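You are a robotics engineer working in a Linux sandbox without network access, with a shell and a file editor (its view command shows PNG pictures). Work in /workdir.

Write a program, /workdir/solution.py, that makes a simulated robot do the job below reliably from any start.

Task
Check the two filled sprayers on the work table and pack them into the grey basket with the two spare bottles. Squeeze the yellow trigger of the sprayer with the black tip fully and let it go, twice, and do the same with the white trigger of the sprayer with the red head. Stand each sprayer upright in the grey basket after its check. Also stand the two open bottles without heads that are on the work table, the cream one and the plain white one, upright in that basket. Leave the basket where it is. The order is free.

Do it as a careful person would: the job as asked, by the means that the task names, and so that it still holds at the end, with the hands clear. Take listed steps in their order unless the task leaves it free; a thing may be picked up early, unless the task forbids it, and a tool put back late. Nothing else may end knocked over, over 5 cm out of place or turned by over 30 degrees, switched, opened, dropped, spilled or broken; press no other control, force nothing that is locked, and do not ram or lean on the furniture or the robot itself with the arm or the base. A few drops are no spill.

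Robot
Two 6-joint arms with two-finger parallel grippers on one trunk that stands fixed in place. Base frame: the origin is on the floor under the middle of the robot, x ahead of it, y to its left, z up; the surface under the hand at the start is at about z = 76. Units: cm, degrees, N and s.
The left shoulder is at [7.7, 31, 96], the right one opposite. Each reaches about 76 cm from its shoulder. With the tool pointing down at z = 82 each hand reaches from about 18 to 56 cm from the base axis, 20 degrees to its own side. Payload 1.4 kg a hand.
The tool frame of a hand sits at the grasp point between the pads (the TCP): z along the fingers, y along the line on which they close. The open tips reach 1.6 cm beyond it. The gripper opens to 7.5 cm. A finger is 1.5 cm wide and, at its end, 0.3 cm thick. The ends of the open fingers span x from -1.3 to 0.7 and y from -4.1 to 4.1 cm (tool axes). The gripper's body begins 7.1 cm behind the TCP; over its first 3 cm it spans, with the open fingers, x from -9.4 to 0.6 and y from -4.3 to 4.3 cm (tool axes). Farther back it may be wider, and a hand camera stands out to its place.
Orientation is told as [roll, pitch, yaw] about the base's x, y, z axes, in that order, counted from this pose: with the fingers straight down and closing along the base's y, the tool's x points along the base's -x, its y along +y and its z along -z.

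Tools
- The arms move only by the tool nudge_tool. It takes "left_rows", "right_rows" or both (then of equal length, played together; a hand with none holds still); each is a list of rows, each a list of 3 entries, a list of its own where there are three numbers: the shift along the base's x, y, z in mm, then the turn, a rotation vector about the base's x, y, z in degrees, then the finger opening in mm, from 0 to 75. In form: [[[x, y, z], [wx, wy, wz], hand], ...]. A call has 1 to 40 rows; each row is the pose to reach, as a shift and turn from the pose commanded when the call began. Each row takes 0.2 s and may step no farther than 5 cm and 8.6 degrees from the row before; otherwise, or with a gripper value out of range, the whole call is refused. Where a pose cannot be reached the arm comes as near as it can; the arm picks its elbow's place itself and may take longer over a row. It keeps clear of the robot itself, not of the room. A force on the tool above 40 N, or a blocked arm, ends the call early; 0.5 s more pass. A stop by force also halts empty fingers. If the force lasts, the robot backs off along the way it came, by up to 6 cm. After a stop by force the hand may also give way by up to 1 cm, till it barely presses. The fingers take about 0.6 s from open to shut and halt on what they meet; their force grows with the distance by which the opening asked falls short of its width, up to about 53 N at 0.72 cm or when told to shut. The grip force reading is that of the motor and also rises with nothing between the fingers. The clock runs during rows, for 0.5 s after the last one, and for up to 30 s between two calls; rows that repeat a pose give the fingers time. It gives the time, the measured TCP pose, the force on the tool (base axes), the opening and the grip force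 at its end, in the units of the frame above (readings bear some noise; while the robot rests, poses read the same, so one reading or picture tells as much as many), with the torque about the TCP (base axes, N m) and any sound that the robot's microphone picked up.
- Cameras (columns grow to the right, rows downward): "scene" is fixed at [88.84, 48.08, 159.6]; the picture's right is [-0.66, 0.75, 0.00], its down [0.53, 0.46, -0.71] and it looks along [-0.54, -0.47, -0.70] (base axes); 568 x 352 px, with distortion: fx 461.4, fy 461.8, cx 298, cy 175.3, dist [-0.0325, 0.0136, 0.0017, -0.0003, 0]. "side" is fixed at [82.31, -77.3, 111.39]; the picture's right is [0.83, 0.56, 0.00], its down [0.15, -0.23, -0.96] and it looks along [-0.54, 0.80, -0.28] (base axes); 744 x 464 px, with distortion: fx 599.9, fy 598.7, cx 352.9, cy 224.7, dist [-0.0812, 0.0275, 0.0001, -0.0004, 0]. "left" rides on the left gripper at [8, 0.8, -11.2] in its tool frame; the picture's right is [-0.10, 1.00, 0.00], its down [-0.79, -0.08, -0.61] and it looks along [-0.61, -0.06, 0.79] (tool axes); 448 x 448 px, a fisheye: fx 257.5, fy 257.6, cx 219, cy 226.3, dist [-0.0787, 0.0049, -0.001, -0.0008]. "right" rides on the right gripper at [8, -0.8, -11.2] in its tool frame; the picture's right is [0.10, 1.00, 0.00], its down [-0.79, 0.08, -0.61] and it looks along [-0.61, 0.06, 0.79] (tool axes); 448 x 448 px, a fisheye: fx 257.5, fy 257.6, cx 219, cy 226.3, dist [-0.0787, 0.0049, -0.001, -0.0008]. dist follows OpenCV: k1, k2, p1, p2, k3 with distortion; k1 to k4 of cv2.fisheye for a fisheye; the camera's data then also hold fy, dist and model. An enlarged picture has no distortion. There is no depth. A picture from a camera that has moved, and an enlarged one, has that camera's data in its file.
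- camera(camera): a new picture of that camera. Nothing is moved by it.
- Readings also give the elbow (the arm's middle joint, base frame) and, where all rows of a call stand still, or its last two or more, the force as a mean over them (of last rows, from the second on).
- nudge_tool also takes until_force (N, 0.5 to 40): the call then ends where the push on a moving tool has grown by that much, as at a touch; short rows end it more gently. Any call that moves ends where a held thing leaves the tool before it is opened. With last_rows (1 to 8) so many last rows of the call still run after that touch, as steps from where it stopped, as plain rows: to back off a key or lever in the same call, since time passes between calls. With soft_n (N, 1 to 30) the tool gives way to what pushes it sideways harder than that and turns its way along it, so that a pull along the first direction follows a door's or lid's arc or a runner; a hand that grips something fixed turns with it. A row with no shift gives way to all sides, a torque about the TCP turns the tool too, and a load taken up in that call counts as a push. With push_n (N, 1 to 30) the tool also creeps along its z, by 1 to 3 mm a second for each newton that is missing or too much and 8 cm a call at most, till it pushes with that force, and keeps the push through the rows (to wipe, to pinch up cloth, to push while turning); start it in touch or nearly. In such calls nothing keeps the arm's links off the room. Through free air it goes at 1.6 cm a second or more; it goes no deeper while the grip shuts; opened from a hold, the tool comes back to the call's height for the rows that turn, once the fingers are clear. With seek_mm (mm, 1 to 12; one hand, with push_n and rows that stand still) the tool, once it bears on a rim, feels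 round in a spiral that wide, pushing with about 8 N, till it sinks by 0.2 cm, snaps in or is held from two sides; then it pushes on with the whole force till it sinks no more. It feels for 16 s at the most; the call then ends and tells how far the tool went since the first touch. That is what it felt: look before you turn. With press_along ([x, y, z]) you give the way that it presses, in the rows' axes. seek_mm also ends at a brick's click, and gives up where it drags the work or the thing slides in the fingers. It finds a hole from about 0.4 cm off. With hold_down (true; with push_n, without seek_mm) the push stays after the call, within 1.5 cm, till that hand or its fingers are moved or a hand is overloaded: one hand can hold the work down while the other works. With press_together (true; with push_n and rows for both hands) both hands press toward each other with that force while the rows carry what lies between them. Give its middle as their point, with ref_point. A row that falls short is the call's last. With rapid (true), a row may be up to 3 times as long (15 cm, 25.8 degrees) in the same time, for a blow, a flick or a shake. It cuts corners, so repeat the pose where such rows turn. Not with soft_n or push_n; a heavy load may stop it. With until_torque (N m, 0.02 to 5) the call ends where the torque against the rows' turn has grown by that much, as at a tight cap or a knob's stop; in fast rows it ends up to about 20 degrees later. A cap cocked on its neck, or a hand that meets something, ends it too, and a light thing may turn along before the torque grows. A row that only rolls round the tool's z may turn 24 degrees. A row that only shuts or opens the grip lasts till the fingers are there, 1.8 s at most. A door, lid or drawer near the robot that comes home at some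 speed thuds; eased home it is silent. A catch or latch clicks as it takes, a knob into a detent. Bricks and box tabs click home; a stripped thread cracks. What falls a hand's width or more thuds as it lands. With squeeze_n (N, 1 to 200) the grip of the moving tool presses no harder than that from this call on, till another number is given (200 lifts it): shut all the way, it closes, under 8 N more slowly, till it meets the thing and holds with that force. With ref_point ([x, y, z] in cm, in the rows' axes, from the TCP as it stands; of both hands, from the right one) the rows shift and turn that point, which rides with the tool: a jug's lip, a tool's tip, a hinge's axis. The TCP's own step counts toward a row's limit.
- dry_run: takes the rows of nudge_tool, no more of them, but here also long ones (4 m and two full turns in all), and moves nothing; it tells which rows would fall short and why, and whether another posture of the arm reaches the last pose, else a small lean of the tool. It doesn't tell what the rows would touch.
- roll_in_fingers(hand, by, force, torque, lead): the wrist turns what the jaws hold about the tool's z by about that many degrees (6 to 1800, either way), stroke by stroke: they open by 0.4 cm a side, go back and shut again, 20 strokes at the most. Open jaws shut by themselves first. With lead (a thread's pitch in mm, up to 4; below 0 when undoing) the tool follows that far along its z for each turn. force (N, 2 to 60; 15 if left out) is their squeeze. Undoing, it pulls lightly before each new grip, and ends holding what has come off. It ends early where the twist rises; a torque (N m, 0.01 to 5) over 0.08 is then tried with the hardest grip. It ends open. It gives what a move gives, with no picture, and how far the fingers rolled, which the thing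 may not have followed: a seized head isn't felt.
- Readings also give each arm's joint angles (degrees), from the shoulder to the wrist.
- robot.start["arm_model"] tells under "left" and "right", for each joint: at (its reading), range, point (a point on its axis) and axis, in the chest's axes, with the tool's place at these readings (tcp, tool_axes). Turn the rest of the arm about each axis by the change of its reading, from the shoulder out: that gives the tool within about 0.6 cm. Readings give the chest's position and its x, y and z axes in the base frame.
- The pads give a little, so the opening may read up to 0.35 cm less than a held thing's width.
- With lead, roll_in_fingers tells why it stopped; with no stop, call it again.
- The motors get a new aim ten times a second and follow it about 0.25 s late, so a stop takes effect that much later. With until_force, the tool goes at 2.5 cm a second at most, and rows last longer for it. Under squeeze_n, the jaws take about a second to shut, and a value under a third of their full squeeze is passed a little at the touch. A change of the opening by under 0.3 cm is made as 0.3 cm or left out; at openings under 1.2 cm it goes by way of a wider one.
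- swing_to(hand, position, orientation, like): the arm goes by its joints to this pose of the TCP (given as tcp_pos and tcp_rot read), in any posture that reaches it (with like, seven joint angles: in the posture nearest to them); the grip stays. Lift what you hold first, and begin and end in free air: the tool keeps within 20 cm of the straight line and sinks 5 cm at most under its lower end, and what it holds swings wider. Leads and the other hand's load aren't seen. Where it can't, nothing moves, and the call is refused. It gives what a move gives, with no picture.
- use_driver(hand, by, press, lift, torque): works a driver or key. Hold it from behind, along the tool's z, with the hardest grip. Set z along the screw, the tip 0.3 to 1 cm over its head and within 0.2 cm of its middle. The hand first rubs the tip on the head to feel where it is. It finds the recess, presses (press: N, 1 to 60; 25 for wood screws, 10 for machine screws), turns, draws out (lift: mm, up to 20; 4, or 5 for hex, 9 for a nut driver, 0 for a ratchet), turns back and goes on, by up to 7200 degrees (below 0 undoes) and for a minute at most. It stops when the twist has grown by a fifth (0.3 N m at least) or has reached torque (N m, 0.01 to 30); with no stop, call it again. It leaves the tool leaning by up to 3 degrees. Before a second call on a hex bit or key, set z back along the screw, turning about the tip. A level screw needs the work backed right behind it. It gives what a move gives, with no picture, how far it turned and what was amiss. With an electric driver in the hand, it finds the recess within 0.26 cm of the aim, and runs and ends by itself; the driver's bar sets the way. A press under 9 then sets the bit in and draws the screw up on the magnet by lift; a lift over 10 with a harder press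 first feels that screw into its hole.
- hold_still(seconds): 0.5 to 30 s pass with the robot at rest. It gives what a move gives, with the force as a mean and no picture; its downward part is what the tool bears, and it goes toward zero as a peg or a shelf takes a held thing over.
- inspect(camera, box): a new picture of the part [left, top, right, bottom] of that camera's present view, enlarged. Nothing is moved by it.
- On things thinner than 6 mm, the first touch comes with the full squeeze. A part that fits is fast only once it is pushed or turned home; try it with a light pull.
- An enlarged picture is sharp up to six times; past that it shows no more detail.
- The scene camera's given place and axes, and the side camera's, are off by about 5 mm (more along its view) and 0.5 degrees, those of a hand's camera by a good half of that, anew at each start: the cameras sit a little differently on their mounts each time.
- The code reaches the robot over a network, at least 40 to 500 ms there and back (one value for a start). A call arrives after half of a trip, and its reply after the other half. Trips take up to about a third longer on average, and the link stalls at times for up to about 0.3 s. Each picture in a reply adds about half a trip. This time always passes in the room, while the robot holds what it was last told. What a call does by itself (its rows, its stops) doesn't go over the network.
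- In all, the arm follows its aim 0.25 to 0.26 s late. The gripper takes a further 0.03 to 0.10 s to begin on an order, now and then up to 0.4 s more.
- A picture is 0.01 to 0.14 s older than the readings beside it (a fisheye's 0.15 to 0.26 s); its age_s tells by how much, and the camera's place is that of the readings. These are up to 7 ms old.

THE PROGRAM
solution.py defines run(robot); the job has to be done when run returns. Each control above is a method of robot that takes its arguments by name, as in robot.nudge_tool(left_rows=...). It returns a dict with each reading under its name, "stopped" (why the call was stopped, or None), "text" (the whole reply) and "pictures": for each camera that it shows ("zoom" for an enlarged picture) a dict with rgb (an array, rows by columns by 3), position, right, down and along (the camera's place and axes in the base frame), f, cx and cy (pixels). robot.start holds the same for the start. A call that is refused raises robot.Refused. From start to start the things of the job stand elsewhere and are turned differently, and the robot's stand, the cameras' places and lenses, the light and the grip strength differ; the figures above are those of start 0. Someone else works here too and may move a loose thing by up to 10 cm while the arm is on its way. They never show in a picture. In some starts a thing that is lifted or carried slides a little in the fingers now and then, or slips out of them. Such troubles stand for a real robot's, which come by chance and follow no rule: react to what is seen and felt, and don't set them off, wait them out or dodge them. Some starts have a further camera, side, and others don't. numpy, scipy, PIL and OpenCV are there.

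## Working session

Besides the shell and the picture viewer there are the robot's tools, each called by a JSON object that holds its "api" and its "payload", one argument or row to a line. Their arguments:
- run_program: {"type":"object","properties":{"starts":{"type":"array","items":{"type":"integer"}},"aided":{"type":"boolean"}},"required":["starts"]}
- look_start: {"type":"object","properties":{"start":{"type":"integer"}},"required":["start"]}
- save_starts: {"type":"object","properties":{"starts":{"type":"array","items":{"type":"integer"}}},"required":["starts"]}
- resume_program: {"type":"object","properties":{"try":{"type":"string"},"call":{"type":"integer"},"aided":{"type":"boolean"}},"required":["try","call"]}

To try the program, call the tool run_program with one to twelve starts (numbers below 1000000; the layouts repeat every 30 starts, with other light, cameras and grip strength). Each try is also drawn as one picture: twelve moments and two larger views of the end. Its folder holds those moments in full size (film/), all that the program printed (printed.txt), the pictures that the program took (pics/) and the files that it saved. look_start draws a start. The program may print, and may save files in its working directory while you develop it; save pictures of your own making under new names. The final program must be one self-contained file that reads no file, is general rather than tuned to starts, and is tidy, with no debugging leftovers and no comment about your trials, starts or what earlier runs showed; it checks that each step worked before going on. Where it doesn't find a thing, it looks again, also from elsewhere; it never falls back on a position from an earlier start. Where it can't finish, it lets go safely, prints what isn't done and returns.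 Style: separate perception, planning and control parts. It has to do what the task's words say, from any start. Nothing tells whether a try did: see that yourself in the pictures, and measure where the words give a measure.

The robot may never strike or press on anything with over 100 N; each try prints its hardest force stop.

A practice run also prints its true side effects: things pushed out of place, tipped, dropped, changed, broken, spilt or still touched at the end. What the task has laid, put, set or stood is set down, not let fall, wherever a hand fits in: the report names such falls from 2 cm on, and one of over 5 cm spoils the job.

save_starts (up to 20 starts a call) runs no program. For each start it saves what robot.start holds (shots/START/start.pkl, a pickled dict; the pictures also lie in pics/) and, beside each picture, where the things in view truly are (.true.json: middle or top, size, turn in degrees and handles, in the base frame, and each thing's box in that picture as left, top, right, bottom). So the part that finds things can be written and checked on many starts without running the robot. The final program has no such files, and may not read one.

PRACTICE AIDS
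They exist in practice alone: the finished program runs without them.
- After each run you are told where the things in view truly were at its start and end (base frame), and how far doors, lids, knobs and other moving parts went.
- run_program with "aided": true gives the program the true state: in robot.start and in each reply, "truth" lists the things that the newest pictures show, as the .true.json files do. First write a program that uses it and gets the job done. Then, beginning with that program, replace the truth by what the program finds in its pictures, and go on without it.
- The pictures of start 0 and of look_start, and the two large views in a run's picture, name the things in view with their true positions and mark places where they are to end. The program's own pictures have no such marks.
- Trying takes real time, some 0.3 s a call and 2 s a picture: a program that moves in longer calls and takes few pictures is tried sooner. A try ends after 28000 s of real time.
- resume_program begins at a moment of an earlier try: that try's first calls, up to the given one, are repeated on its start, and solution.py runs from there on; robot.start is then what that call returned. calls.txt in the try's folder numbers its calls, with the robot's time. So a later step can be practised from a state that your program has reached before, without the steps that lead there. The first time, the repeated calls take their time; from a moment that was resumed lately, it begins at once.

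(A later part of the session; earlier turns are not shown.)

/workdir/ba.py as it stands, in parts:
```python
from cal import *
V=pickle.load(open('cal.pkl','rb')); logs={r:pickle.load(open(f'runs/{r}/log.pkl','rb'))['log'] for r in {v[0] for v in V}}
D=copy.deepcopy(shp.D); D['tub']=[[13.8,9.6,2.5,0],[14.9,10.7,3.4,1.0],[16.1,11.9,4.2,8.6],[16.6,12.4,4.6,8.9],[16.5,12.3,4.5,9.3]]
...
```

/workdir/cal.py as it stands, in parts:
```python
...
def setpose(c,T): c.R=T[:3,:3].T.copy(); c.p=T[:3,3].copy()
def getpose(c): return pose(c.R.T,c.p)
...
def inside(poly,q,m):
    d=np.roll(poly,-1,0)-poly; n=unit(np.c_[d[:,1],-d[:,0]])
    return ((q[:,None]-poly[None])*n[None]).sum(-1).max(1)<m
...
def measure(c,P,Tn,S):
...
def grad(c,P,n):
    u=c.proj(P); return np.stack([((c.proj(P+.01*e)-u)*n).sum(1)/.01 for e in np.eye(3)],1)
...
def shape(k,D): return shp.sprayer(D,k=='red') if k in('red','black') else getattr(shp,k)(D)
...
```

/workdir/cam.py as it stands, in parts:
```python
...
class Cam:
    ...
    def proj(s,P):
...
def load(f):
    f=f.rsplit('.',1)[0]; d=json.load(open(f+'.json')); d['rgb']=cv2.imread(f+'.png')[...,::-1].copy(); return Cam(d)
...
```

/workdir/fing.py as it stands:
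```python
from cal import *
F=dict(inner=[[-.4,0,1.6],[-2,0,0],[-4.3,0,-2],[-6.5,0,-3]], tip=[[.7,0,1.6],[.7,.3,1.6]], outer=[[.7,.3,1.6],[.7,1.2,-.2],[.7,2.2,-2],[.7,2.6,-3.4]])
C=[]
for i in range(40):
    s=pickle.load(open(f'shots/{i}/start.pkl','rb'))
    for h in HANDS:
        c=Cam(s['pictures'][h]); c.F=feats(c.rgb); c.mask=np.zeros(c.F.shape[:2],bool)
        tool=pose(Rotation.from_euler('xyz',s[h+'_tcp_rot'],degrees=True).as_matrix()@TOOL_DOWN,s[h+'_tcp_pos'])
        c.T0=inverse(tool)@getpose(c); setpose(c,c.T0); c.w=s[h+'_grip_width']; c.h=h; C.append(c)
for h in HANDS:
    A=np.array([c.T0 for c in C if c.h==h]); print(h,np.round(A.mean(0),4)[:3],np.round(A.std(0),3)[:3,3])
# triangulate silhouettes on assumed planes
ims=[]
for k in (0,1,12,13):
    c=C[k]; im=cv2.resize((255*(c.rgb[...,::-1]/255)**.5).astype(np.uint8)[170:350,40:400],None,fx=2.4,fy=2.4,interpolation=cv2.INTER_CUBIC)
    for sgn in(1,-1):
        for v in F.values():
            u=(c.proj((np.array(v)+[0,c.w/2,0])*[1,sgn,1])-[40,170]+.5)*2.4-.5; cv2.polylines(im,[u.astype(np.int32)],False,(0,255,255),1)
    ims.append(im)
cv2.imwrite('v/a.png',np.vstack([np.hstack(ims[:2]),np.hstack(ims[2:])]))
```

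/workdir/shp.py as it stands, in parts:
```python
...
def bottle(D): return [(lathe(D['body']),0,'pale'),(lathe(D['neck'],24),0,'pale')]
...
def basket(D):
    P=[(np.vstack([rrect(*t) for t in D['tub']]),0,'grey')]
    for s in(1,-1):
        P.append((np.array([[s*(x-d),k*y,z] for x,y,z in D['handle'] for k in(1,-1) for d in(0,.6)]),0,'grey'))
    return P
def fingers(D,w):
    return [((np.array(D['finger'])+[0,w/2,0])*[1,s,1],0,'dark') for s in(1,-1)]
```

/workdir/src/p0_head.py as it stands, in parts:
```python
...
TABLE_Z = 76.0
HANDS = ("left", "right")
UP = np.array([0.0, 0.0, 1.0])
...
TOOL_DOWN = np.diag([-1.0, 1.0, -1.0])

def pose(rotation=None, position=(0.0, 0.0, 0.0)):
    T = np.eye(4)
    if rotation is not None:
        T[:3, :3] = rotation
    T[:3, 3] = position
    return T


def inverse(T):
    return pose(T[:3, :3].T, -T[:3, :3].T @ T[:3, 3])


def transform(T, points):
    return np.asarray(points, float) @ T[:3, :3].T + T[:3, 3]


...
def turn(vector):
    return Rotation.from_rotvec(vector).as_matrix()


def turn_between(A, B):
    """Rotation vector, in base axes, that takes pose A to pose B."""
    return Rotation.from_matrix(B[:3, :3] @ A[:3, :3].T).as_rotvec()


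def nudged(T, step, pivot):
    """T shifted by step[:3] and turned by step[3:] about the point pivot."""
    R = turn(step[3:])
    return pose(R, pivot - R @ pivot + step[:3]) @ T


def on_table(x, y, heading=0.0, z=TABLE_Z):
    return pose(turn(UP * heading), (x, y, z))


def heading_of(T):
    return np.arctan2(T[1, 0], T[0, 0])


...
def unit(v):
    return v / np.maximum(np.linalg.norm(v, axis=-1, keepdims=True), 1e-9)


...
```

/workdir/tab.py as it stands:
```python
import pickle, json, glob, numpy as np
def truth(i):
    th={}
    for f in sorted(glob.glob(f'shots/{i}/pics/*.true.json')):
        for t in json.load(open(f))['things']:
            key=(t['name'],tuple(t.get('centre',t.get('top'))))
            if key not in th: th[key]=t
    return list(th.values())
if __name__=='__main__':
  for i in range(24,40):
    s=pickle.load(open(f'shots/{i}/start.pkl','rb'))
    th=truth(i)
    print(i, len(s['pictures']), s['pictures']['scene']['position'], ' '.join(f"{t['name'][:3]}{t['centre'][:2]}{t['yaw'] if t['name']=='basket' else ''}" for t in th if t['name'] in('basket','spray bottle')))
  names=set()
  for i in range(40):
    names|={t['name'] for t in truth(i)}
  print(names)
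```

View /workdir/v/a.png

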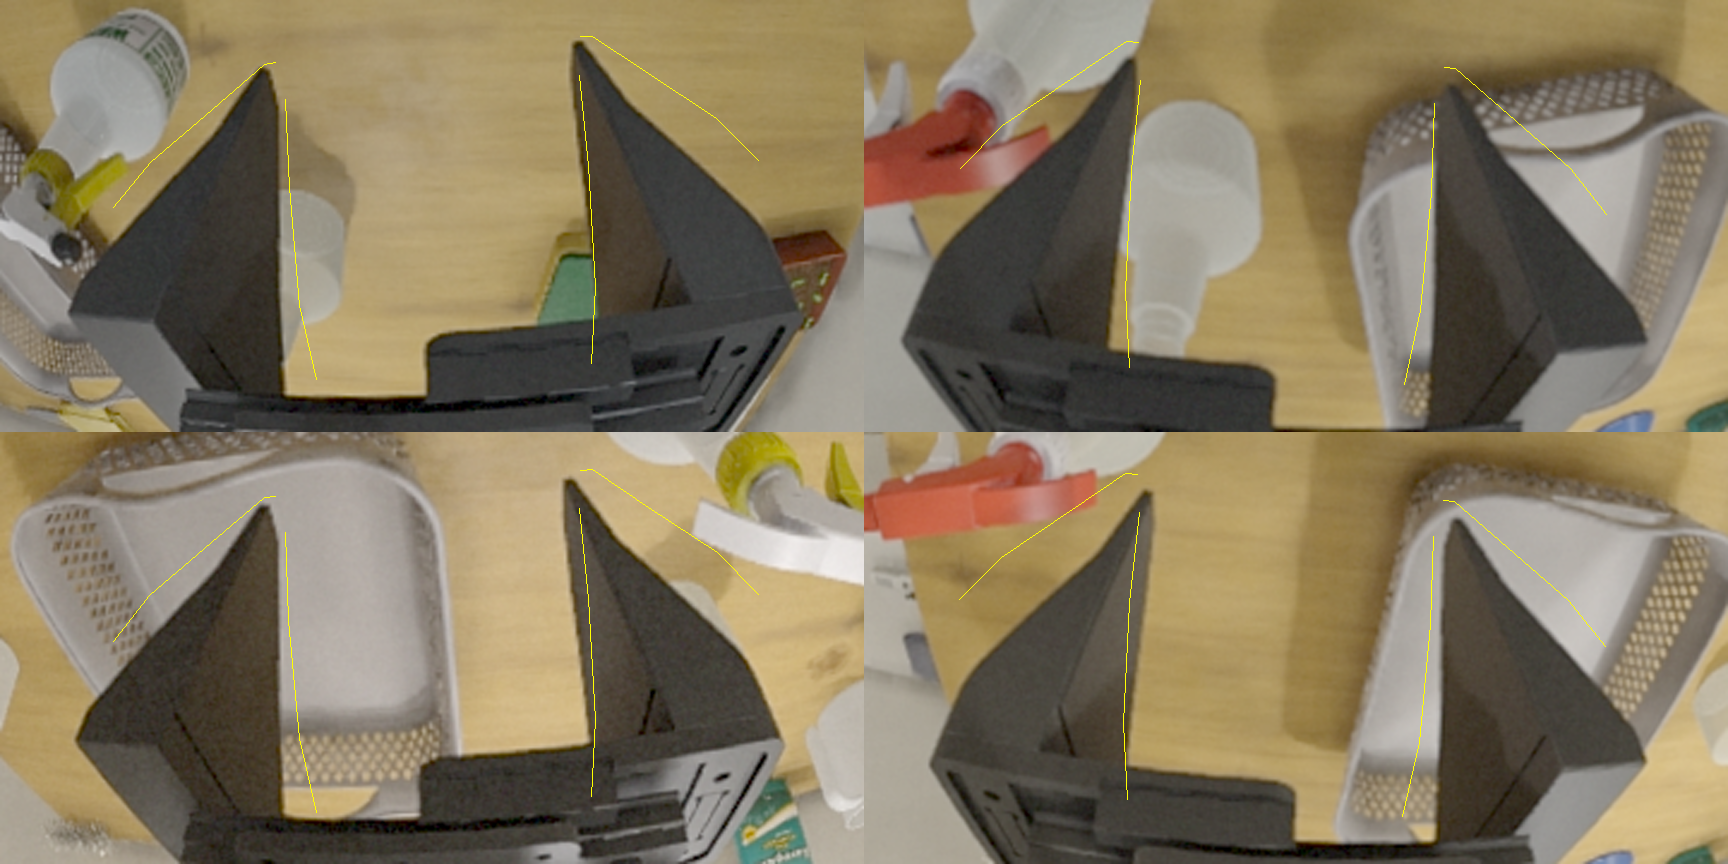

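```bash
cd /workdir; sed -i '/^# triangulate/,$d' fing.py; cat >> fing.py <<'E'
x0=np.array([[-6.5,.3,-3],[-4.3,.15,-2],[-2,.05,0],[-.4,0.05,1.6],[.5,.15,1.6],[.5,.3,1.55],[.5,.7,0],[.5,1.3,-1.2],[.5,1.6,-2.2],[.5,1.8,-3.2]]); x=x0.copy()
seg=np.repeat(np.arange(9),[4,6,6,3,1,6,5,4,4]); t=np.concatenate([(np.arange(n)+.5)/n for n in [4,6,6,3,1,6,5,4,4]])
Wm=np.zeros((len(seg),10)); Wm[np.arange(len(seg)),seg]=1-t; Wm[np.arange(len(seg)),seg+1]=t
sig=np.r_[[.3]*3,[.005]*3]
for c in C: c.F=c.F[...,:1]*2; c.F=np.dstack([c.F,0*c.F,0*c.F])
for it,S in enumerate((12,9,7,5,4,3,2,2,2,2)):
    n=30; H=np.diag(np.r_[np.full(n,1/.4**2),np.tile(1/sig**2,len(C))]); b=np.zeros(len(H)); b[:n]=-(x-x0).ravel()/.4**2; res=[]
    for gi,c in enumerate(C):
        idx=np.r_[np.arange(n),n+6*gi+np.arange(6)]; T=getpose(c); b[idx[n:]]-=np.r_[T[:3,3]-c.T0[:3,3],turn_between(c.T0,T)]/sig**2
        for sg in(1,-1):
            V=(x+[0,c.w/2,0])*[1,sg,1]; P=Wm@V; uv,nn,off,w=measure(c,P,V[seg+1]-V[seg],S); g=grad(c,P,nn)
            J=np.c_[(Wm[:,:,None]*(g*[1,sg,1])[:,None]).reshape(len(P),-1),-g,-np.cross(P-c.p,g)]
            ww=w/(1+(off/(.35*S))**2)*2; H[np.ix_(idx,idx)]+=(J.T*ww)@J; b[idx]+=(J.T*ww)@off; res.append(abs(off))
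    d=np.linalg.solve(H,b); x+=d[:n].reshape(-1,3)
    for gi,c in enumerate(C): setpose(c,nudged(getpose(c),d[n+6*gi:n+6*gi+6],c.p))
print(np.round(np.median(res,0),1)); print(np.round(x,2).tolist())
for h in HANDS:
    E=np.array([np.r_[c.p-c.T0[:3,3],np.degrees(turn_between(c.T0,getpose(c)))] for c in C if c.h==h]); print(h,np.round(E.mean(0),2),np.round(E.std(0),2),np.round(abs(E).max(0),2))
# colours
V=pickle.load(open('cal.pkl','rb'))
for r,i,O,T,q in V:
    if i not in(2,3,24,38,40): continue
    l=pickle.load(open(f'runs/{r}/log.pkl','rb'))['log'][i]; c=Cam(l['pic']); setpose(c,T); g=np.log(cv2.GaussianBlur(c.rgb.astype(np.float32),(0,0),.8)+8); s=f'{r[4:]} {l["cam"]}: '
    for k,Tk in O:
        for nm,p in {'red':[('head',[2,0,19]),('trig',[3.4,0,16.]),('table',[0,9,0])],'black':[('head',[2,0,19]),('ytrig',[3.4,0,16]),('body',[0,0,8]),('table',[0,-9,0])],'spare':[('body',[0,0,6])],'basket':[('floor',[0,0,4])]}[k]:
            u=c.proj(transform(Tk,p)).round().astype(int)
            if 0<=u[0]<g.shape[1] and 0<=u[1]<g.shape[0] and np.linalg.norm(Tk[:3,3]-c.p)<(40 if l['cam'] in HANDS else 200): R,G,B=g[u[1],u[0]]; s+=f'{k[:3]}.{nm}({G:.1f} {R-G:.2f} {G-B:.2f}) '
    print(s)
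E
python3 fing.py
```

```text
left [[ -0.0976  -0.7871  -0.6091   7.949 ]
 [  0.9952  -0.0772  -0.0597   0.823 ]
 [ -0.      -0.612    0.7908 -11.2259]] [0.015 0.013 0.015]
right [[ 9.7300e-02 -7.8710e-01 -6.0910e-01  8.0568e+00]
 [ 9.9530e-01  7.6900e-02  5.9600e-02 -6.7210e-01]
 [-1.0000e-04 -6.1200e-01  7.9090e-01 -1.1122e+01]] [0.018 0.018 0.018]
[0.3 0.3 0.3 0.2 0.1 0.1 0.1 0.1 0.1 0.1 0.1 0.1 0.1 0.1 0.1 0.1 0.1 0.1
 0.2 0.5 0.1 0.1 0.1 0.1 0.1 0.1 0.1 0.1 0.1 0.1 0.1 0.1 0.1 0.1 0.1 0.1
 0.1 0.1 0.1]
[[-6.32, 0.75, -2.74], [-4.53, 0.22, -3.04], [-1.71, 0.02, 0.06], [-0.43, 0.03, 1.54], [0.49, 0.07, 1.56], [0.61, 0.21, 1.57], [0.59, 0.69, -0.98], [0.61, 0.76, -1.32], [0.62, 1.18, -2.35], [0.65, 1.53, -3.28]]
left [ 0.02  0.02  0.03 -0.01 -0.   -0.02] [0.26 0.19 0.28 0.15 0.09 0.1 ] [0.52 0.41 0.68 0.35 0.22 0.35]
right [-0.03 -0.06  0.   -0.02  0.    0.  ] [0.3  0.14 0.29 0.13 0.11 0.1 ] [0.86 0.33 0.75 0.36 0.21 0.25]
start6 scene: bla.head(5.4 0.03 0.02) bla.ytrig(4.9 0.12 1.42) bla.body(5.0 0.03 0.08) bla.table(4.9 0.22 0.56) red.head(4.0 1.08 0.40) red.trig(4.8 0.07 0.09) red.table(4.5 0.28 0.80) spa.body(4.8 0.06 0.16) spa.body(5.1 0.06 0.17) bas.floor(4.7 0.07 0.07) 
start6 side: bla.head(5.2 0.07 0.07) bla.ytrig(5.0 0.14 2.65) bla.body(5.1 0.04 0.07) bla.table(4.9 0.27 0.72) red.head(3.7 1.27 0.52) red.trig(4.3 0.16 0.13) red.table(4.5 0.11 0.12) spa.body(5.1 0.07 0.14) spa.body(5.2 0.09 0.19) bas.floor(4.6 0.10 0.10) 
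start6 left: bla.head(4.4 0.10 0.15) bla.ytrig(4.5 0.15 2.32) bla.body(4.9 0.06 0.12) bla.table(4.9 0.04 0.11) 
start6 right: red.head(2.9 1.49 0.57) red.trig(4.6 0.10 0.20) red.table(4.9 0.04 0.16) 
start6 right: red.head(3.0 1.46 0.42) red.trig(4.6 0.08 0.13) red.table(5.0 0.04 0.15) 
start13 scene: bla.head(5.2 0.08 0.05) bla.ytrig(5.0 0.15 2.65) bla.body(5.0 0.06 0.06) bla.table(4.8 0.28 0.73) red.head(3.8 1.23 0.42) red.trig(4.3 0.36 0.11) red.table(4.7 0.25 0.43) spa.body(5.0 0.08 0.12) spa.body(5.1 0.10 0.16) bas.floor(4.6 0.12 0.09) 
start13 side: bla.head(5.4 -0.03 -0.02) bla.ytrig(4.1 0.13 0.88) bla.body(5.0 -0.03 0.02) bla.table(4.5 0.03 0.06) red.head(3.4 1.37 0.51) red.trig(4.9 -0.00 0.03) red.table(4.6 0.20 0.56) spa.body(4.8 0.01 0.11) spa.body(5.1 0.03 0.15) bas.floor(4.7 0.02 0.03) 
start13 left: bla.head(4.4 0.07 0.08) bla.ytrig(4.4 0.13 2.29) bla.body(4.8 0.03 0.02) bla.table(4.8 0.01 0.02) 
start13 right: red.head(3.0 1.56 0.37) red.trig(4.7 0.04 0.06) red.table(4.9 0.02 0.10) 
start13 right: red.head(2.9 1.42 0.30) red.trig(4.6 0.05 0.06) red.table(4.9 0.01 0.10) spa.body(4.9 0.04 0.12) 
```

```bash
cd /workdir
cat > src/p1_shapes.py <<'E'
# ---------------------------------------------------------------------------
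# Shapes
# ---------------------------------------------------------------------------
# A thing's own frame has its origin in the middle of its foot and z up.
# A sprayer sprays along x; the basket's long side lies along x.

PALE, GREY, RED, YELLOW, DARK = range(5)

BODY_PROFILE = [(3.73, 0.0), (4.01, 0.24), (4.58, 6.2), (4.63, 6.83), (4.47, 7.19), (1.98, 9.52)]
NECK_PROFILE = [(2.07, 9.62), (1.62, 13.95)]
MOUTH_PROFILE = [(1.32, 13.9), (1.27, 15.5)]
COLLAR_PROFILE = [(1.58, 14.1), (1.68, 15.25), (1.5, 15.83)]
STEM_PROFILE = [(1.1, 15.8), (0.88, 16.97)]
NOZZLE_PROFILE = [(0.67, 0.08), (0.65, 1.08), (0.26, 1.27)]
HEAD_SIDES = [[(-0.97, 16.84), (1.01, 17.02), (1.46, 17.87), (-1.13, 18.43)],
              [(-1.15, 18.6), (1.38, 17.89), (4.52, 19.48), (3.98, 20.79)]]
TAIL_TOP = [(0.12, 19.44), (-1.16, 19.18), (-2.4, 18.42), (-3.65, 17.31)]
TAIL_UNDERSIDE = [(0.04, 19.25), (-1.14, 18.98), (-2.32, 18.2), (-3.67, 17.05)]
TRIGGER_FRONT = [(3.64, 18.91), (3.67, 16.95), (4.32, 14.95), (5.19, 13.26)]
TRIGGER_BACK = [(2.61, 18.4), (2.61, 16.83), (3.57, 14.79), (4.74, 13.21)]
TRIGGER_PIVOT = np.array([3.2, 0.0, 18.9])
TRIGGER_TRAVEL = 20.0

# Basket sections: half length, half width, corner radius, height.
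BASKET_WALL = [(14.36, 9.86, 2.67, 0.0), (15.0, 10.74, 3.59, 0.84), (16.1, 11.9, 4.4, 8.6)]
BASKET_LIP = [(16.72, 12.5, 4.95, 8.95), (16.76, 12.54, 4.95, 9.18), (16.5, 12.3, 4.6, 9.3)]
BASKET_HANDLE = [(16.6, 6.39, 8.96), (16.72, 3.33, 9.97), (16.69, 0.96, 10.7)]
BASKET_FLOOR = (13.8, 9.6, 0.3)

# Outline of a finger as its own hand's camera sees it (tool axes, y from the pad's face).
FINGER_OUTLINE = np.array([
    [-6.32, 0.75, -2.74], [-4.53, 0.22, -3.04], [-1.71, 0.02, 0.06], [-0.43, 0.03, 1.54],
    [0.49, 0.07, 1.56], [0.61, 0.21, 1.57], [0.59, 0.69, -0.98], [0.61, 0.76, -1.32],
    [0.62, 1.18, -2.35], [0.65, 1.53, -3.28]])


class Part:
    """A convex piece of a thing. Its outline shows in front of pieces of a lower layer."""

    def __init__(self, points, tone, layer=0, weight=1.0):
        self.points = np.asarray(points, float)
        self.tone, self.layer, self.weight = tone, layer, weight


def lathe(profile, steps):
    angle = np.arange(steps) * 2 * np.pi / steps
    return np.vstack([np.c_[r * np.cos(angle), r * np.sin(angle), np.full(steps, z)]
                      for r, z in profile])


def slab(side, half_width):
    return np.array([[x, s * half_width, z] for x, z in side for s in (-1, 1)])


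def strip(front, back, half_width):
    return [slab(front[i:i + 2] + back[i:i + 2], half_width) for i in range(len(front) - 1)]


def rounded_rectangle(a, b, r, z):
    """A closed ring of points, with some along the straight sides as well."""
    t = np.linspace(0, np.pi / 2, 6)
    quarter = np.vstack([[[a, (b - r) / 3]],
                         np.c_[a - r + r * np.cos(t), b - r + r * np.sin(t)],
                         [[(a - r) * k / 5, b] for k in (3, 1)]])
    half = np.vstack([quarter, quarter[::-1] * [-1, 1]])
    ring = np.vstack([half, -half])
    return np.c_[ring, np.full(len(ring), z)]


def bottle_parts():
    return [Part(lathe(BODY_PROFILE, 32), PALE), Part(lathe(NECK_PROFILE, 24), PALE)]


def spare_parts():
    return bottle_parts() + [Part(lathe(MOUTH_PROFILE, 20), PALE)]


def trigger_parts(tone, angle=0.0):
    R = turn([0, np.radians(angle), 0])
    return [Part((points - TRIGGER_PIVOT) @ R.T + TRIGGER_PIVOT, tone, 1)
            for points in strip(TRIGGER_FRONT, TRIGGER_BACK, 0.6)]


def head_parts(shell, trim, tip):
    nozzle = lathe(NOZZLE_PROFILE, 12) @ turn([0, np.radians(68.3), 0]).T + [4.3, 0, 20.1]
    shells = ([lathe(STEM_PROFILE, 16)] + [slab(side, 0.87) for side in HEAD_SIDES]
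              + strip(TAIL_TOP, TAIL_UNDERSIDE, 0.7))
    return ([Part(lathe(COLLAR_PROFILE, 24), trim, 1), Part(nozzle, tip, 2)]
            + [Part(points, shell, 2) for points in shells])


def basket_parts():
    wall = np.vstack([rounded_rectangle(*section) for section in BASKET_WALL])
    lip = np.vstack([rounded_rectangle(*section) for section in BASKET_LIP])
    handle = np.array([[x - inset, s * y, z] for x, y, z in BASKET_HANDLE
                       for s in (-1, 1) for inset in (0, 0.6)])
    return [Part(wall, GREY, 0, 0.3), Part(lip, GREY, 1),
            Part(handle, GREY, 1, 0.5), Part(handle * [-1, 1, 1], GREY, 1, 0.5)]


def basket_panels():
    """The basket's wall as small convex pieces, which hide what is behind them."""
    low, high = rounded_rectangle(*BASKET_WALL[0]), rounded_rectangle(*BASKET_LIP[1])
    ends = np.abs(high[:, 0]) > 16
    high[ends, 2] += np.clip(1.6 - 0.2 * np.abs(high[ends, 1]), 0, None)
    return [np.array([low[i - 1], low[i], high[i - 1], high[i]]) for i in range(len(low))]


def gripper_pieces(width):
    """Convex pieces of a gripper that its own camera sees (tool axes)."""
    tip = np.array([[0.7, 0, 1.6], [-0.5, 0, 1.6], [0.7, 0.3, 1.6], [0.7, 0, -1.3],
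                    [0.7, 0.8, -1.3], [-3.5, 0, -1.3]])
    root = np.array([[0.7, 0, -1.3], [0.7, 0.8, -1.3], [-3.5, 0, -1.3], [0.7, 1.7, -3.6],
                     [-9, 0.4, -3.8], [0.7, 1.7, -6.3], [-9, 0.4, -6.3], [0.7, 0, -6.3]])
    pieces = [(piece + [0, width / 2, 0]) * [1, s, 1] for piece in (tip, root) for s in (-1, 1)]
    body = [[x, y, z] for x in (0.8, -9.4) for y in (-4.5, -2, 0, 2, 4.5) for z in (-6.0, -10.5)]
    return pieces + [np.array(body)]


def convex_distance(coordinates, faces):
    """Distance to a convex region, a little short near its corners; faces are (normal, offset)."""
    return np.max([sum(n * c for n, c in zip(normal, coordinates) if n) - offset
                   for *normal, offset in faces], axis=0)


def bottle_distance(points, with_head):
    x, y, z = np.moveaxis(points, -1, 0)
    around = (np.hypot(x, y), z)
    body = convex_distance(around, [(0, -1, 0), (1, -0.096, 3.98), (1, 0, 4.6), (0.68, 0.73, 8.3)])
    neck = convex_distance(around, [(0, -1, -7), (1, 0.1, 3.05), (0, 1, 15.8), (0.7, 0.7, 12.1)])
    distance = np.minimum(body, neck)
    if with_head:
        beside = np.maximum(np.abs(y) - 0.87, 0)
        head = convex_distance((x, z), [(-1, 0, 3.7), (1, 0, 5.6), (0, 1, 21.1), (0, -1, -15.8),
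                                        (-0.37, 0.93, 18.3), (-0.7, 0.7, 14.7)])
        trigger = convex_distance((x, z), [(-1, 0, -2.5), (1, 0, 5.3), (0, 1, 18), (0, -1, -13.1)])
        distance = np.minimum(distance, np.hypot(np.maximum(np.minimum(head, trigger), 0), beside))
    return distance


def rectangle_distance(x, y, a, b, r):
    """Signed distance to a rounded rectangle, negative inside."""
    u, v = np.abs(x) - a + r, np.abs(y) - b + r
    return np.hypot(np.maximum(u, 0), np.maximum(v, 0)) + np.minimum(np.maximum(u, v), 0) - r


def basket_distance(points):
    x, y, z = np.moveaxis(points, -1, 0)
    flare = np.clip(z / 9.0, 0, 1) * 1.7
    across = rectangle_distance(x, y, 14.6 + flare, 10.35 + flare, 3.0 + flare)
    rim = 9.3 + np.clip(2.0 - 0.25 * np.abs(y), 0, 1.4)
    return np.hypot(np.maximum(np.abs(across) - 0.4, 0), np.maximum(z - rim, 0))


class Frame:
    """A pose, given in its parent frame or else in the base frame."""

    def __init__(self, T, parent=None):
        self.T, self.parent = T, parent
        self.pivot = np.zeros(3)

    def world(self):
        return self.T if self.parent is None else self.parent.world() @ self.T

    def chain(self):
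        return [self] + ([] if self.parent is None else self.parent.chain())

    def attach(self, parent):
        T = self.world()
        self.T, self.parent = (T if parent is None else inverse(parent.world()) @ T), parent


class Thing(Frame):
    """Something on the table. Its pose means nothing while found is False."""
    has_head = False

    def __init__(self, name, parts):
        super().__init__(on_table(0, 0))
        self.name, self.parts = name, parts
        self.found = False

    def position(self):
        return self.world()[:3, 3]

    def pieces(self):
        return [part.points for part in self.parts]

    def distance(self, points, T=None):
        local = transform(inverse(self.world() if T is None else T), points)
        return self.local_distance(local)


class Basket(Thing):
    def __init__(self):
        super().__init__("grey basket", basket_parts())

    def pieces(self):
        return basket_panels()

    def local_distance(self, points):
        return basket_distance(points)

    def holds(self, position):
        x, y, _ = transform(inverse(self.T), position)
        return rectangle_distance(x, y, *BASKET_FLOOR[:2], 2.5) < 0


class Bottle(Thing):
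    def __init__(self, name, parts=None):
        super().__init__(name, parts or spare_parts())
        self.packed = False

    def local_distance(self, points):
        return bottle_distance(points, self.has_head)


class Sprayer(Bottle):
    has_head = True

    def __init__(self, name, shell, trim, tip):
        self.fixed_parts = bottle_parts() + head_parts(shell, trim, tip)
        super().__init__(name, self.fixed_parts + trigger_parts(trim))
        self.trim = trim
        self.squeezes = 0

    def show_trigger(self, angle):
        self.parts = self.fixed_parts + trigger_parts(self.trim, angle)


E
cat > src/p2_perception.py <<'E'
# ---------------------------------------------------------------------------
# Perception: outlines of the known shapes are searched for and fitted to edges
# ---------------------------------------------------------------------------

WORK_AREA = (np.array([22.0, -54.0]), np.array([82.0, 54.0]))


def spread(shift, angle):
    """How far a frame may be off: a shift and an angle in degrees, each alike on all axes."""
    return np.r_[np.full(3, shift), np.full(3, np.radians(angle))]


def table_spread(shift, angle):
    return np.array([shift, shift, 0, 0, 0, np.radians(angle)])


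def sigmoid(x):
    return 0.5 + 0.5 * np.tanh(x / 2)


def camera_pose(data):
    axes = np.column_stack([data["right"], data["down"], data["along"]])
    return pose(Rotation.from_matrix(axes).as_matrix(), data["position"])


class Camera(Frame):
    """A lens at a pose; hand is the frame that it rides on, if any."""

    def __init__(self, data, hand=None):
        super().__init__(camera_pose(data))
        self.hand = hand
        self.attach(hand)
        self.nominal = self.T.copy()
        self.focal = np.array([data["f"], data.get("fy", data["f"])])
        self.centre = np.array([data["cx"], data["cy"]])
        self.fisheye = data.get("model") == "fisheye"
        self.dist = np.r_[data.get("dist", []), np.zeros(5)][:5]
        self.wood = None

    def to_pixels(self, local):
        x, y, z = np.moveaxis(local, -1, 0)
        k = self.dist
        if self.fisheye:
            r = np.hypot(x, y)
            angle = np.minimum(np.arctan2(r, z), 1.4)
            a2 = angle * angle
            gain = angle * (1 + a2 * (k[0] + a2 * (k[1] + a2 * (k[2] + a2 * k[3])))) / (r + 1e-9)
            u, v = x * gain, y * gain
        else:
            depth = np.maximum(z, 0.6 * np.hypot(x, y) + 1e-9)
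            x, y = x / depth, y / depth
            r2 = x * x + y * y
            gain = 1 + r2 * (k[0] + r2 * (k[1] + r2 * k[4]))
            u = x * gain + 2 * k[2] * x * y + k[3] * (r2 + 2 * x * x)
            v = y * gain + k[2] * (r2 + 2 * y * y) + 2 * k[3] * x * y
        return np.stack([u, v], -1) * self.focal + self.centre

    def project(self, points):
        return self.to_pixels(transform(inverse(self.world()), points))

    def position(self):
        return self.world()[:3, 3]


class Picture:
    """One picture, as colour features and as maps of how much each pixel looks like each tone."""

    def __init__(self, camera, rgb):
        self.camera = camera
        self.size = np.array(rgb.shape[1::-1])
        smooth = np.log(cv2.GaussianBlur(rgb.astype(np.float32), (0, 0), 0.8) + 8)
        r, g, b = np.moveaxis(smooth, -1, 0)
        light = (r + g + b) / 3
        self.features = np.dstack([0.5 * light, r - b, 1.2 * (r - g)])
        rows, columns = np.indices(rgb.shape[:2])
        self.blind = np.zeros(rgb.shape[:2], bool)
        if camera.fisheye:
            radius = np.hypot(columns - camera.centre[0], rows - camera.centre[1])
            self.blind = radius > 0.88 * camera.focal[0]
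        self.blind[:3] = self.blind[-3:] = self.blind[:, :3] = self.blind[:, -3:] = True
        if camera.wood is None:
            camera.wood = self._table_colour(r - g, g - b)
        redness, yellowness = r - g - camera.wood[0], g - b - camera.wood[1]
        red = sigmoid((redness - 0.42) / 0.08)
        yellow = sigmoid((yellowness - 3 * redness - 0.55) / 0.12) * sigmoid((yellowness + 0.1) / 0.1)
        plain = sigmoid((-0.36 - redness - yellowness) / 0.07) * (1 - red)
        dark = sigmoid((np.percentile(light, 80) - 1.25 - light) / 0.12)
        self.tones = np.stack([plain * (1 - dark), plain, red, yellow, dark * (1 - red)])
        self.sketches = {}

    def _table_colour(self, redness, yellowness):
        grid = np.mgrid[36:80:0.5, -36:50:0.5, TABLE_Z:TABLE_Z + 1].reshape(3, -1).T
        at = self.index(self.camera.project(grid))
        colours = np.c_[redness[at], yellowness[at]][~self.blind[at]]
        warmth = colours.sum(1)
        return np.median(colours[warmth > 0.7 * np.percentile(warmth, 90)], axis=0)

    def index(self, pixels):
        at = np.clip(pixels + 0.5, 0, self.size - 1).astype(np.intp)
        return at[..., 1], at[..., 0]

    def sketch(self, owner, pieces=(), balls=()):
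        """Note how far away owner is at each pixel that it covers."""
        eye = self.camera.position()
        shapes = []
        for piece in pieces:
            outline = cv2.convexHull(np.round(self.camera.project(piece)).astype(np.int32))
            shapes.append((np.linalg.norm(piece.mean(0) - eye), outline, piece.mean(0)))
        for *centre, radius in balls:
            distance = np.linalg.norm(centre - eye)
            size = int(self.camera.focal[0] * (radius + 0.7) / max(distance, radius + 1))
            u, v = np.round(self.camera.project(centre)).astype(int)
            circle = cv2.ellipse2Poly((int(u), int(v)), (size, size), 0, 0, 360, 30)
            shapes.append((distance - radius, circle, centre))
        depth = np.full(self.blind.shape, np.inf, np.float32)
        ahead = self.camera.world()[:3, 2]
        for distance, outline, centre in sorted(shapes, key=lambda shape: -shape[0]):
            if unit(centre - eye) @ ahead > 0.3:
                cv2.fillConvexPoly(depth, outline, float(distance))
        self.sketches[owner] = cv2.erode(depth, np.ones((5, 5)))

    def free_depth(self, thing):
        """Up to what distance the view of thing is free, at each pixel."""
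        depth = np.where(self.blind, 0, np.inf).astype(np.float32)
        for owner, other in self.sketches.items():
            if owner is not thing:
                depth = np.minimum(depth, other)
        return depth


class Outline:
    """Points along the outline of a shape as seen from one camera, with outward normals."""

    def __init__(self, parts, T, camera, spacing):
        eye = camera.position()
        clouds = [transform(T, part.points) for part in parts]
        ahead = unit(np.vstack(clouds).mean(0) - eye)
        across = unit(np.cross(ahead, [0.3, 0.2, 1.0]))
        axes = np.array([across, np.cross(ahead, across), ahead])

        def flatten(points):
            local = (points - eye) @ axes.T
            return local[:, :2] / np.maximum(local[:, 2:], 0.5)

        loops = [cloud[cv2.convexHull(np.float32(1000 * flatten(cloud)), returnPoints=False)[:, 0]]
                 for cloud in clouds]
        points, tangents, owner = [], [], []
        for k, loop in enumerate(loops):
            sides = np.roll(loop, -1, 0) - loop
            seen_length = np.linalg.norm(np.cross(sides, unit(loop - eye)), axis=1) + 1e-9
            along = np.r_[0, np.cumsum(seen_length)]
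            marks = np.arange(spacing / 2, along[-1], spacing)
            i = np.searchsorted(along, marks) - 1
            points.append(loop[i] + sides[i] * ((marks - along[i]) / seen_length[i])[:, None])
            tangents.append(sides[i])
            owner.append(np.full(len(i), k))
        points, tangents, owner = np.vstack(points), np.vstack(tangents), np.concatenate(owner)
        layers = np.array([part.layer for part in parts])[owner]
        flat, keep = flatten(points), np.ones(len(points), bool)
        for k, loop in enumerate(loops):
            corners = flatten(loop)
            sides = np.roll(corners, -1, 0) - corners
            outward = unit(np.c_[sides[:, 1], -sides[:, 0]])
            beyond = (flat @ outward.T - (corners * outward).sum(1)).max(1)
            keep &= (beyond > 1 / camera.focal[0]) | (owner == k) | (layers > parts[k].layer)
        self.points = points[keep]
        self.normals = unit(np.cross(tangents[keep], self.points - eye))
        self.tones = np.array([part.tone for part in parts])[owner[keep]]
        self.weights = np.array([part.weight for part in parts])[owner[keep]]


def evidence(picture, outline, free, placements, slack):
    """Compare the picture with the outline at many placements (maps into camera axes).

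    Returns, for each, the support found and the share of the outline that is in view.
    """
    camera = picture.camera
    distance = np.linalg.norm(outline.points - camera.position(), axis=1)
    step = outline.normals * np.maximum(slack, 1.6 * distance / camera.focal[0])[:, None]
    turns, shifts = np.swapaxes(placements[:, :3, :3], 1, 2), placements[:, None, :3, 3]
    local = (outline.points - step) @ turns + shifts
    inner = picture.index(camera.to_pixels(local))
    outer = picture.index(camera.to_pixels((outline.points + step) @ turns + shifts))
    reach = np.linalg.norm(local, axis=-1) - 2.0
    seen = ((free[inner] > reach) & (free[outer] > reach)) * outline.weights
    like_inner = picture.tones[(outline.tones,) + inner]
    like_outer = picture.tones[(outline.tones,) + outer]
    contrast = np.linalg.norm(picture.features[inner] - picture.features[outer], axis=-1)
    stands_out = np.maximum(1 - like_outer, 0.7 * np.clip((contrast - 0.03) / 0.1, 0, 1))
    support = like_inner * stands_out - 0.6 * (1 - like_inner)
    total = max(outline.weights.sum(), 1e-6)
    return (support * seen).sum(-1) / total, seen.sum(-1) / total


def match(pictures, thing, parts=None, T=None, slack=0.25):
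    """How well thing fits at its pose (at most 1), and how many whole outlines that rests on."""
    support = seen = 0.0
    for picture in pictures:
        camera = picture.camera
        outline = Outline(parts or thing.parts, thing.world() if T is None else T, camera, 0.5)
        found = evidence(picture, outline, picture.free_depth(thing),
                         inverse(camera.world())[None], slack)
        support, seen = support + found[0][0], seen + found[1][0]
    return support / max(seen, 0.05), seen


def scan(pictures, thing, parts, poses, slack, spacing):
    """The support that all pictures give to each of many poses that differ by a shift."""
    total = np.zeros(len(poses))
    keys = np.c_[np.floor(poses[:, :2, 3] / 8), np.round(poses[:, :2, :3].reshape(-1, 6), 3)]
    _, tile_of = np.unique(keys + 0.0, axis=0, return_inverse=True)
    for picture in pictures:
        free, to_camera = picture.free_depth(thing), inverse(picture.camera.world())
        for tile in range(tile_of.max() + 1):
            members = np.flatnonzero(tile_of.ravel() == tile)
            middle = pose(poses[members[0], :3, :3], poses[members, :3, 3].mean(0))
            outline = Outline(parts, middle, picture.camera, spacing)
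            placements = to_camera @ poses[members] @ inverse(middle)
            total[members] += evidence(picture, outline, free, placements, slack)[0]
    return total


def table_poses(low, high, step, headings=(0.0,)):
    xs, ys = (np.arange(low[k], high[k] + step / 2, step) for k in (0, 1))
    spots = np.stack(np.meshgrid(xs, ys), -1).reshape(-1, 2)
    poses = np.repeat([on_table(0, 0, heading) for heading in headings], len(spots), axis=0)
    poses[:, :2, 3] = np.tile(spots, (len(headings), 1))
    return poses


def poses_near(T, reach, step, turns=(0.0,)):
    return table_poses(T[:2, 3] - reach, T[:2, 3] + reach, step, heading_of(T) + np.radians(turns))


def peaks(poses, scores, count, apart):
    best = []
    for i in np.argsort(-scores):
        if all(np.linalg.norm(poses[i, :3, 3] - T[:3, 3]) > apart for T in best):
            best.append(poses[i])
            if len(best) == count:
                break
    return best


def search_basket(pictures, basket):
    rim = basket.parts[1:2]
    poses = table_poses(WORK_AREA[0] + [6, 30], WORK_AREA[1] - [8, 30], 1.5,
                        np.radians(np.arange(0, 180, 7.5)))
    poses = np.concatenate([poses_near(T, 1.5, 0.5, np.arange(-6, 7, 2)) for T in
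                            peaks(poses, scan(pictures, basket, rim, poses, 0.9, 2.5), 3, 3.0)])
    return poses[scan(pictures, basket, basket.parts, poses, 0.35, 1.2).argmax()]


def search_bottle(pictures, bottle, others, low, high):
    """The best upright pose between the corners low and high that is clear of the others."""
    round_parts = bottle.parts[:3]
    poses = table_poses(low, high, 1.0)
    for other in others:
        if isinstance(other, Bottle):
            poses = poses[np.linalg.norm(poses[:, :3, 3] - other.position(), axis=1) > 8.0]
        else:
            poses = poses[other.distance(poses[:, :3, 3] + 6.5 * UP) > 3.0]
    if not len(poses):
        return None
    candidates = []
    for T in peaks(poses, scan(pictures, bottle, round_parts, poses, 0.6, 1.2), 5, 4.0):
        near = poses_near(T, 1.0, 0.25)
        T = near[scan(pictures, bottle, round_parts, near, 0.25, 0.7).argmax()]
        if bottle.has_head:
            near = poses_near(T, 0.3, 0.3, np.arange(0, 360, 10))
            heads = scan(pictures, bottle, bottle.parts[2:], near, 0.3, 0.5)
            T = near[heads.argmax()]
        fit, seen = match(pictures, bottle, T=T)
        candidates.append((fit * seen + (heads.max() if bottle.has_head else 0), T))
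    return max(candidates, key=lambda candidate: candidate[0])[1]


def find_edges(picture, points, normals, tones, reach):
    """Along each normal, the offset in pixels to the likeliest edge, its weight, and
    how the offset depends on the point's position."""
    camera = picture.camera
    pixels = camera.project(points)
    slopes = np.stack([(camera.project(points + 0.01 * axis) - pixels) / 0.01
                       for axis in np.eye(3)], -1)
    tangents = np.cross(normals, points - camera.position())
    along = unit(np.einsum("nij,nj->ni", slopes, tangents))
    outward = np.c_[along[:, 1], -along[:, 0]]
    outward *= np.sign(np.einsum("ni,nij,nj->n", outward, slopes, normals))[:, None]
    steps = np.arange(-reach - 2, reach + 3)
    line = pixels[:, None] + outward[:, None] * steps[None, :, None]
    profile = sum(cv2.remap(picture.features, np.float32(line + side * along[:, None]), None,
                            cv2.INTER_LINEAR) for side in (-1.2, 0, 1.2)) / 3
    strength = np.linalg.norm(profile[:, 2:] - profile[:, :-2], axis=-1)
    before, here, after = strength[:, :-2], strength[:, 1:-1], strength[:, 2:]
    like = picture.tones[(tones[:, None],) + picture.index(line)]
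    plausible = 0.15 + like[:, :-4] * (1.3 - 0.6 * like[:, 4:])
    score = (np.minimum(here, 0.2 + 0.1 * here) * (here >= before) * (here >= after) * plausible
             * np.exp(-0.5 * (steps[2:-2] / (0.7 * reach)) ** 2))
    best = (np.arange(len(points)), score.argmax(1))
    bend = np.minimum(before[best] - 2 * here[best] + after[best], -1e-6)
    offsets = steps[2:-2][best[1]] + np.clip(0.5 * (before[best] - after[best]) / bend, -0.5, 0.5)
    weights = (np.clip((here[best] - 0.015) / 0.08, 0, 1) * np.minimum(plausible[best], 1)
               * (score[best] > 0))
    return offsets, weights, np.einsum("ni,nij->nj", outward, slopes)


def adjust(measure, spreads, reaches):
    """Move the frames in spreads until the measured edge offsets vanish, as far as is likely.

    measure(reach) yields (thing, camera, points, offsets, weights, slopes).
    """
    frames = list(spreads)
    sigma = np.concatenate([spreads[frame] for frame in frames])
    moved = np.zeros(len(sigma))
    for reach in reaches:
        rows, offsets, weights = [], [], []
        for thing, camera, points, offset, weight, slopes in measure(reach):
            block = np.zeros((len(points), len(sigma)))
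            for k, frame in enumerate(frames):
                sign = (frame in thing.chain()) - (frame in camera.chain())
                if sign:
                    T = frame.world()
                    lever = np.cross(points - transform(T, frame.pivot), slopes)
                    block[:, 6 * k:6 * k + 6] = sign * np.c_[slopes @ T[:3, :3], lever @ T[:3, :3]]
            rows.append(block * sigma)
            offsets.append(offset)
            weights.append(weight)
        if not rows:
            return
        J, offsets, weights = np.vstack(rows), np.concatenate(offsets), np.concatenate(weights)
        step = np.zeros(len(sigma))
        for scale in np.array([1.0, 0.6, 0.4, 0.3, 0.3]) * reach:
            weighted = J.T * (weights / (1 + ((offsets - J @ step) / scale) ** 2))
            step = np.linalg.solve(weighted @ J + np.eye(len(sigma)), weighted @ offsets - moved)
        moved += step
        for frame, change in zip(frames, (step * sigma).reshape(-1, 6)):
            frame.T = frame.T @ nudged(np.eye(4), change, frame.pivot)


def fit_outlines(pictures, things, spreads, reaches):
    """Fit the outlines of things to all pictures at once."""
    free = {(picture, thing): picture.free_depth(thing) for picture in pictures for thing in things}

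    def measure(reach):
        for (picture, thing), depth in free.items():
            camera = picture.camera
            distance = np.linalg.norm(thing.position() + 10 * UP - camera.position())
            outline = Outline(thing.parts, thing.world(), camera,
                              max(0.25, 4 * distance / camera.focal[0]))
            at = picture.index(camera.project(outline.points))
            seen = depth[at] > np.linalg.norm(outline.points - camera.position(), axis=1) - 2.0
            if seen.sum() > 5:
                points = outline.points[seen]
                offsets, weights, slopes = find_edges(picture, points, outline.normals[seen],
                                                      outline.tones[seen], reach)
                yield thing, camera, points, offsets, weights * outline.weights[seen] / 3, slopes

    adjust(measure, spreads, reaches)


def fit_camera_mount(picture, width):
    """Correct where a hand's camera sits on its hand, from the outline of the open fingers."""
    camera = picture.camera
    side = np.repeat(np.arange(9), [4, 6, 6, 3, 1, 6, 5, 4, 4])
    share = np.concatenate([(np.arange(n) + 0.5) / n for n in np.bincount(side)])[:, None]

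    def measure(reach):
        for sign in (1, -1):
            corners = transform(camera.hand.world(),
                                (FINGER_OUTLINE + [0, width / 2, 0]) * [1, sign, 1])
            tangents = corners[side + 1] - corners[side]
            points = corners[side] + tangents * share
            normals = sign * unit(np.cross(tangents, points - camera.position()))
            offsets, weights, slopes = find_edges(picture, points, normals,
                                                  np.full(len(side), DARK), reach)
            yield camera.hand, camera, points, offsets, 2 * weights, slopes

    adjust(measure, {camera: spread(0.3, 0.25)}, (14, 10, 7, 5, 3, 2, 2))


def aim_hand(picture, things, limit):
    """Turn the hand's frame about its camera, by up to limit degrees, to bring things into line."""
    camera = picture.camera
    pans = np.radians(np.arange(-limit, limit + 0.1, 1.0))
    rolls = np.radians(np.arange(-limit, limit + 0.1, limit / 3))
    turns = np.tile(np.eye(4), (len(pans) ** 2 * len(rolls), 1, 1))
    turns[:, :3, :3] = turn(list(itertools.product(pans, pans, rolls)))
    placements = turns @ inverse(camera.world())
    total = sum(evidence(picture, Outline(thing.parts, thing.world(), camera, 1.5),
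                         picture.free_depth(thing), placements, 0.8)[0]
                * (2 if isinstance(thing, Basket) else 1) for thing in things)
    camera.hand.T = camera.hand.T @ camera.T @ inverse(turns[total.argmax()]) @ inverse(camera.T)


E
cat > tp.py <<'E'
import pickle,sys,time
for f in('p0_head','p1_shapes','p2_perception'): exec(open(f'src/{f}.py').read())
from tab import truth
def tool(s,h): return pose(Rotation.from_euler('xyz',s[h+'_tcp_rot'],degrees=True).as_matrix()@TOOL_DOWN,s[h+'_tcp_pos'])
if __name__=='__main__':
  ims=[];E=[]
  for i in range(40):
    s=pickle.load(open(f'shots/{i}/start.pkl','rb')); row=[]
    for n,d in s['pictures'].items():
        c=Camera(d,Frame(tool(s,n)) if n in HANDS else None); p=Picture(c,d['rgb']); row.append(c.wood)
        if n in HANDS: fit_camera_mount(p,7.49); E.append(c.T[:3,3]-c.nominal[:3,3])
        if (i,n) in((2,'scene'),(5,'scene'),(7,'scene'),(4,'scene'),(2,'left'),(9,'right')):
            t=p.tones; v=t[0][...,None]*[255,255,255]+(t[1]-t[0])[...,None]*[255,100,0]+t[2][...,None]*[0,0,255]+t[3][...,None]*[0,255,255]
            ims.append(np.vstack([cv2.resize(a,(400,280)) for a in(d['rgb'][...,::-1],np.clip(v,0,255).astype(np.uint8))]))
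    if i<10: print(i,np.round(row,2).tolist())
  print(np.round(np.std(E,0),2),np.round(np.abs(E).max(0),2))
  cv2.imwrite('v/a.png',np.vstack([np.hstack(ims[:3]),np.hstack(ims[3:])]))
E
python3 tp.py
```

```text
0 [[0.2800000011920929, 0.7400000095367432], [0.25, 0.7599999904632568], [0.2199999988079071, 0.6200000047683716], [0.28999999165534973, 0.6200000047683716]]
1 [[0.25999999046325684, 0.7300000190734863], [0.27000001072883606, 0.7300000190734863], [0.23000000417232513, 0.6100000143051147], [0.25999999046325684, 0.6800000071525574]]
2 [[0.25999999046325684, 0.6200000047683716], [0.25999999046325684, 0.6299999952316284], [0.23999999463558197, 0.6000000238418579], [0.25, 0.550000011920929]]
3 [[0.25999999046325684, 0.7300000190734863], [0.3100000023841858, 0.7599999904632568], [0.3199999928474426, 0.75], [0.2800000011920929, 0.7099999785423279]]
4 [[0.20999999344348907, 0.6100000143051147], [0.25, 0.75], [0.1899999976158142, 0.6200000047683716], [0.20000000298023224, 0.6100000143051147]]
5 [[0.3400000035762787, 0.7200000286102295], [0.27000001072883606, 0.6600000262260437], [0.27000001072883606, 0.6499999761581421], [0.27000001072883606, 0.6600000262260437]]
6 [[0.23999999463558197, 0.6399999856948853], [0.27000001072883606, 0.7599999904632568], [0.25999999046325684, 0.6899999976158142], [0.25999999046325684, 0.5899999737739563]]
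7 [[0.20000000298023224, 0.6800000071525574], [0.2199999988079071, 0.7200000286102295], [0.23999999463558197, 0.6399999856948853], [0.27000001072883606, 0.75]]
8 [[0.27000001072883606, 0.6499999761581421], [0.25, 0.6100000143051147], [0.25, 0.6200000047683716], [0.23999999463558197, 0.5899999737739563]]
9 [[0.25, 0.6899999976158142], [0.30000001192092896, 0.7099999785423279], [0.2199999988079071, 0.6600000262260437], [0.23999999463558197, 0.6499999761581421]]
[0.28 0.18 0.29] [0.91 0.4  0.78]
```

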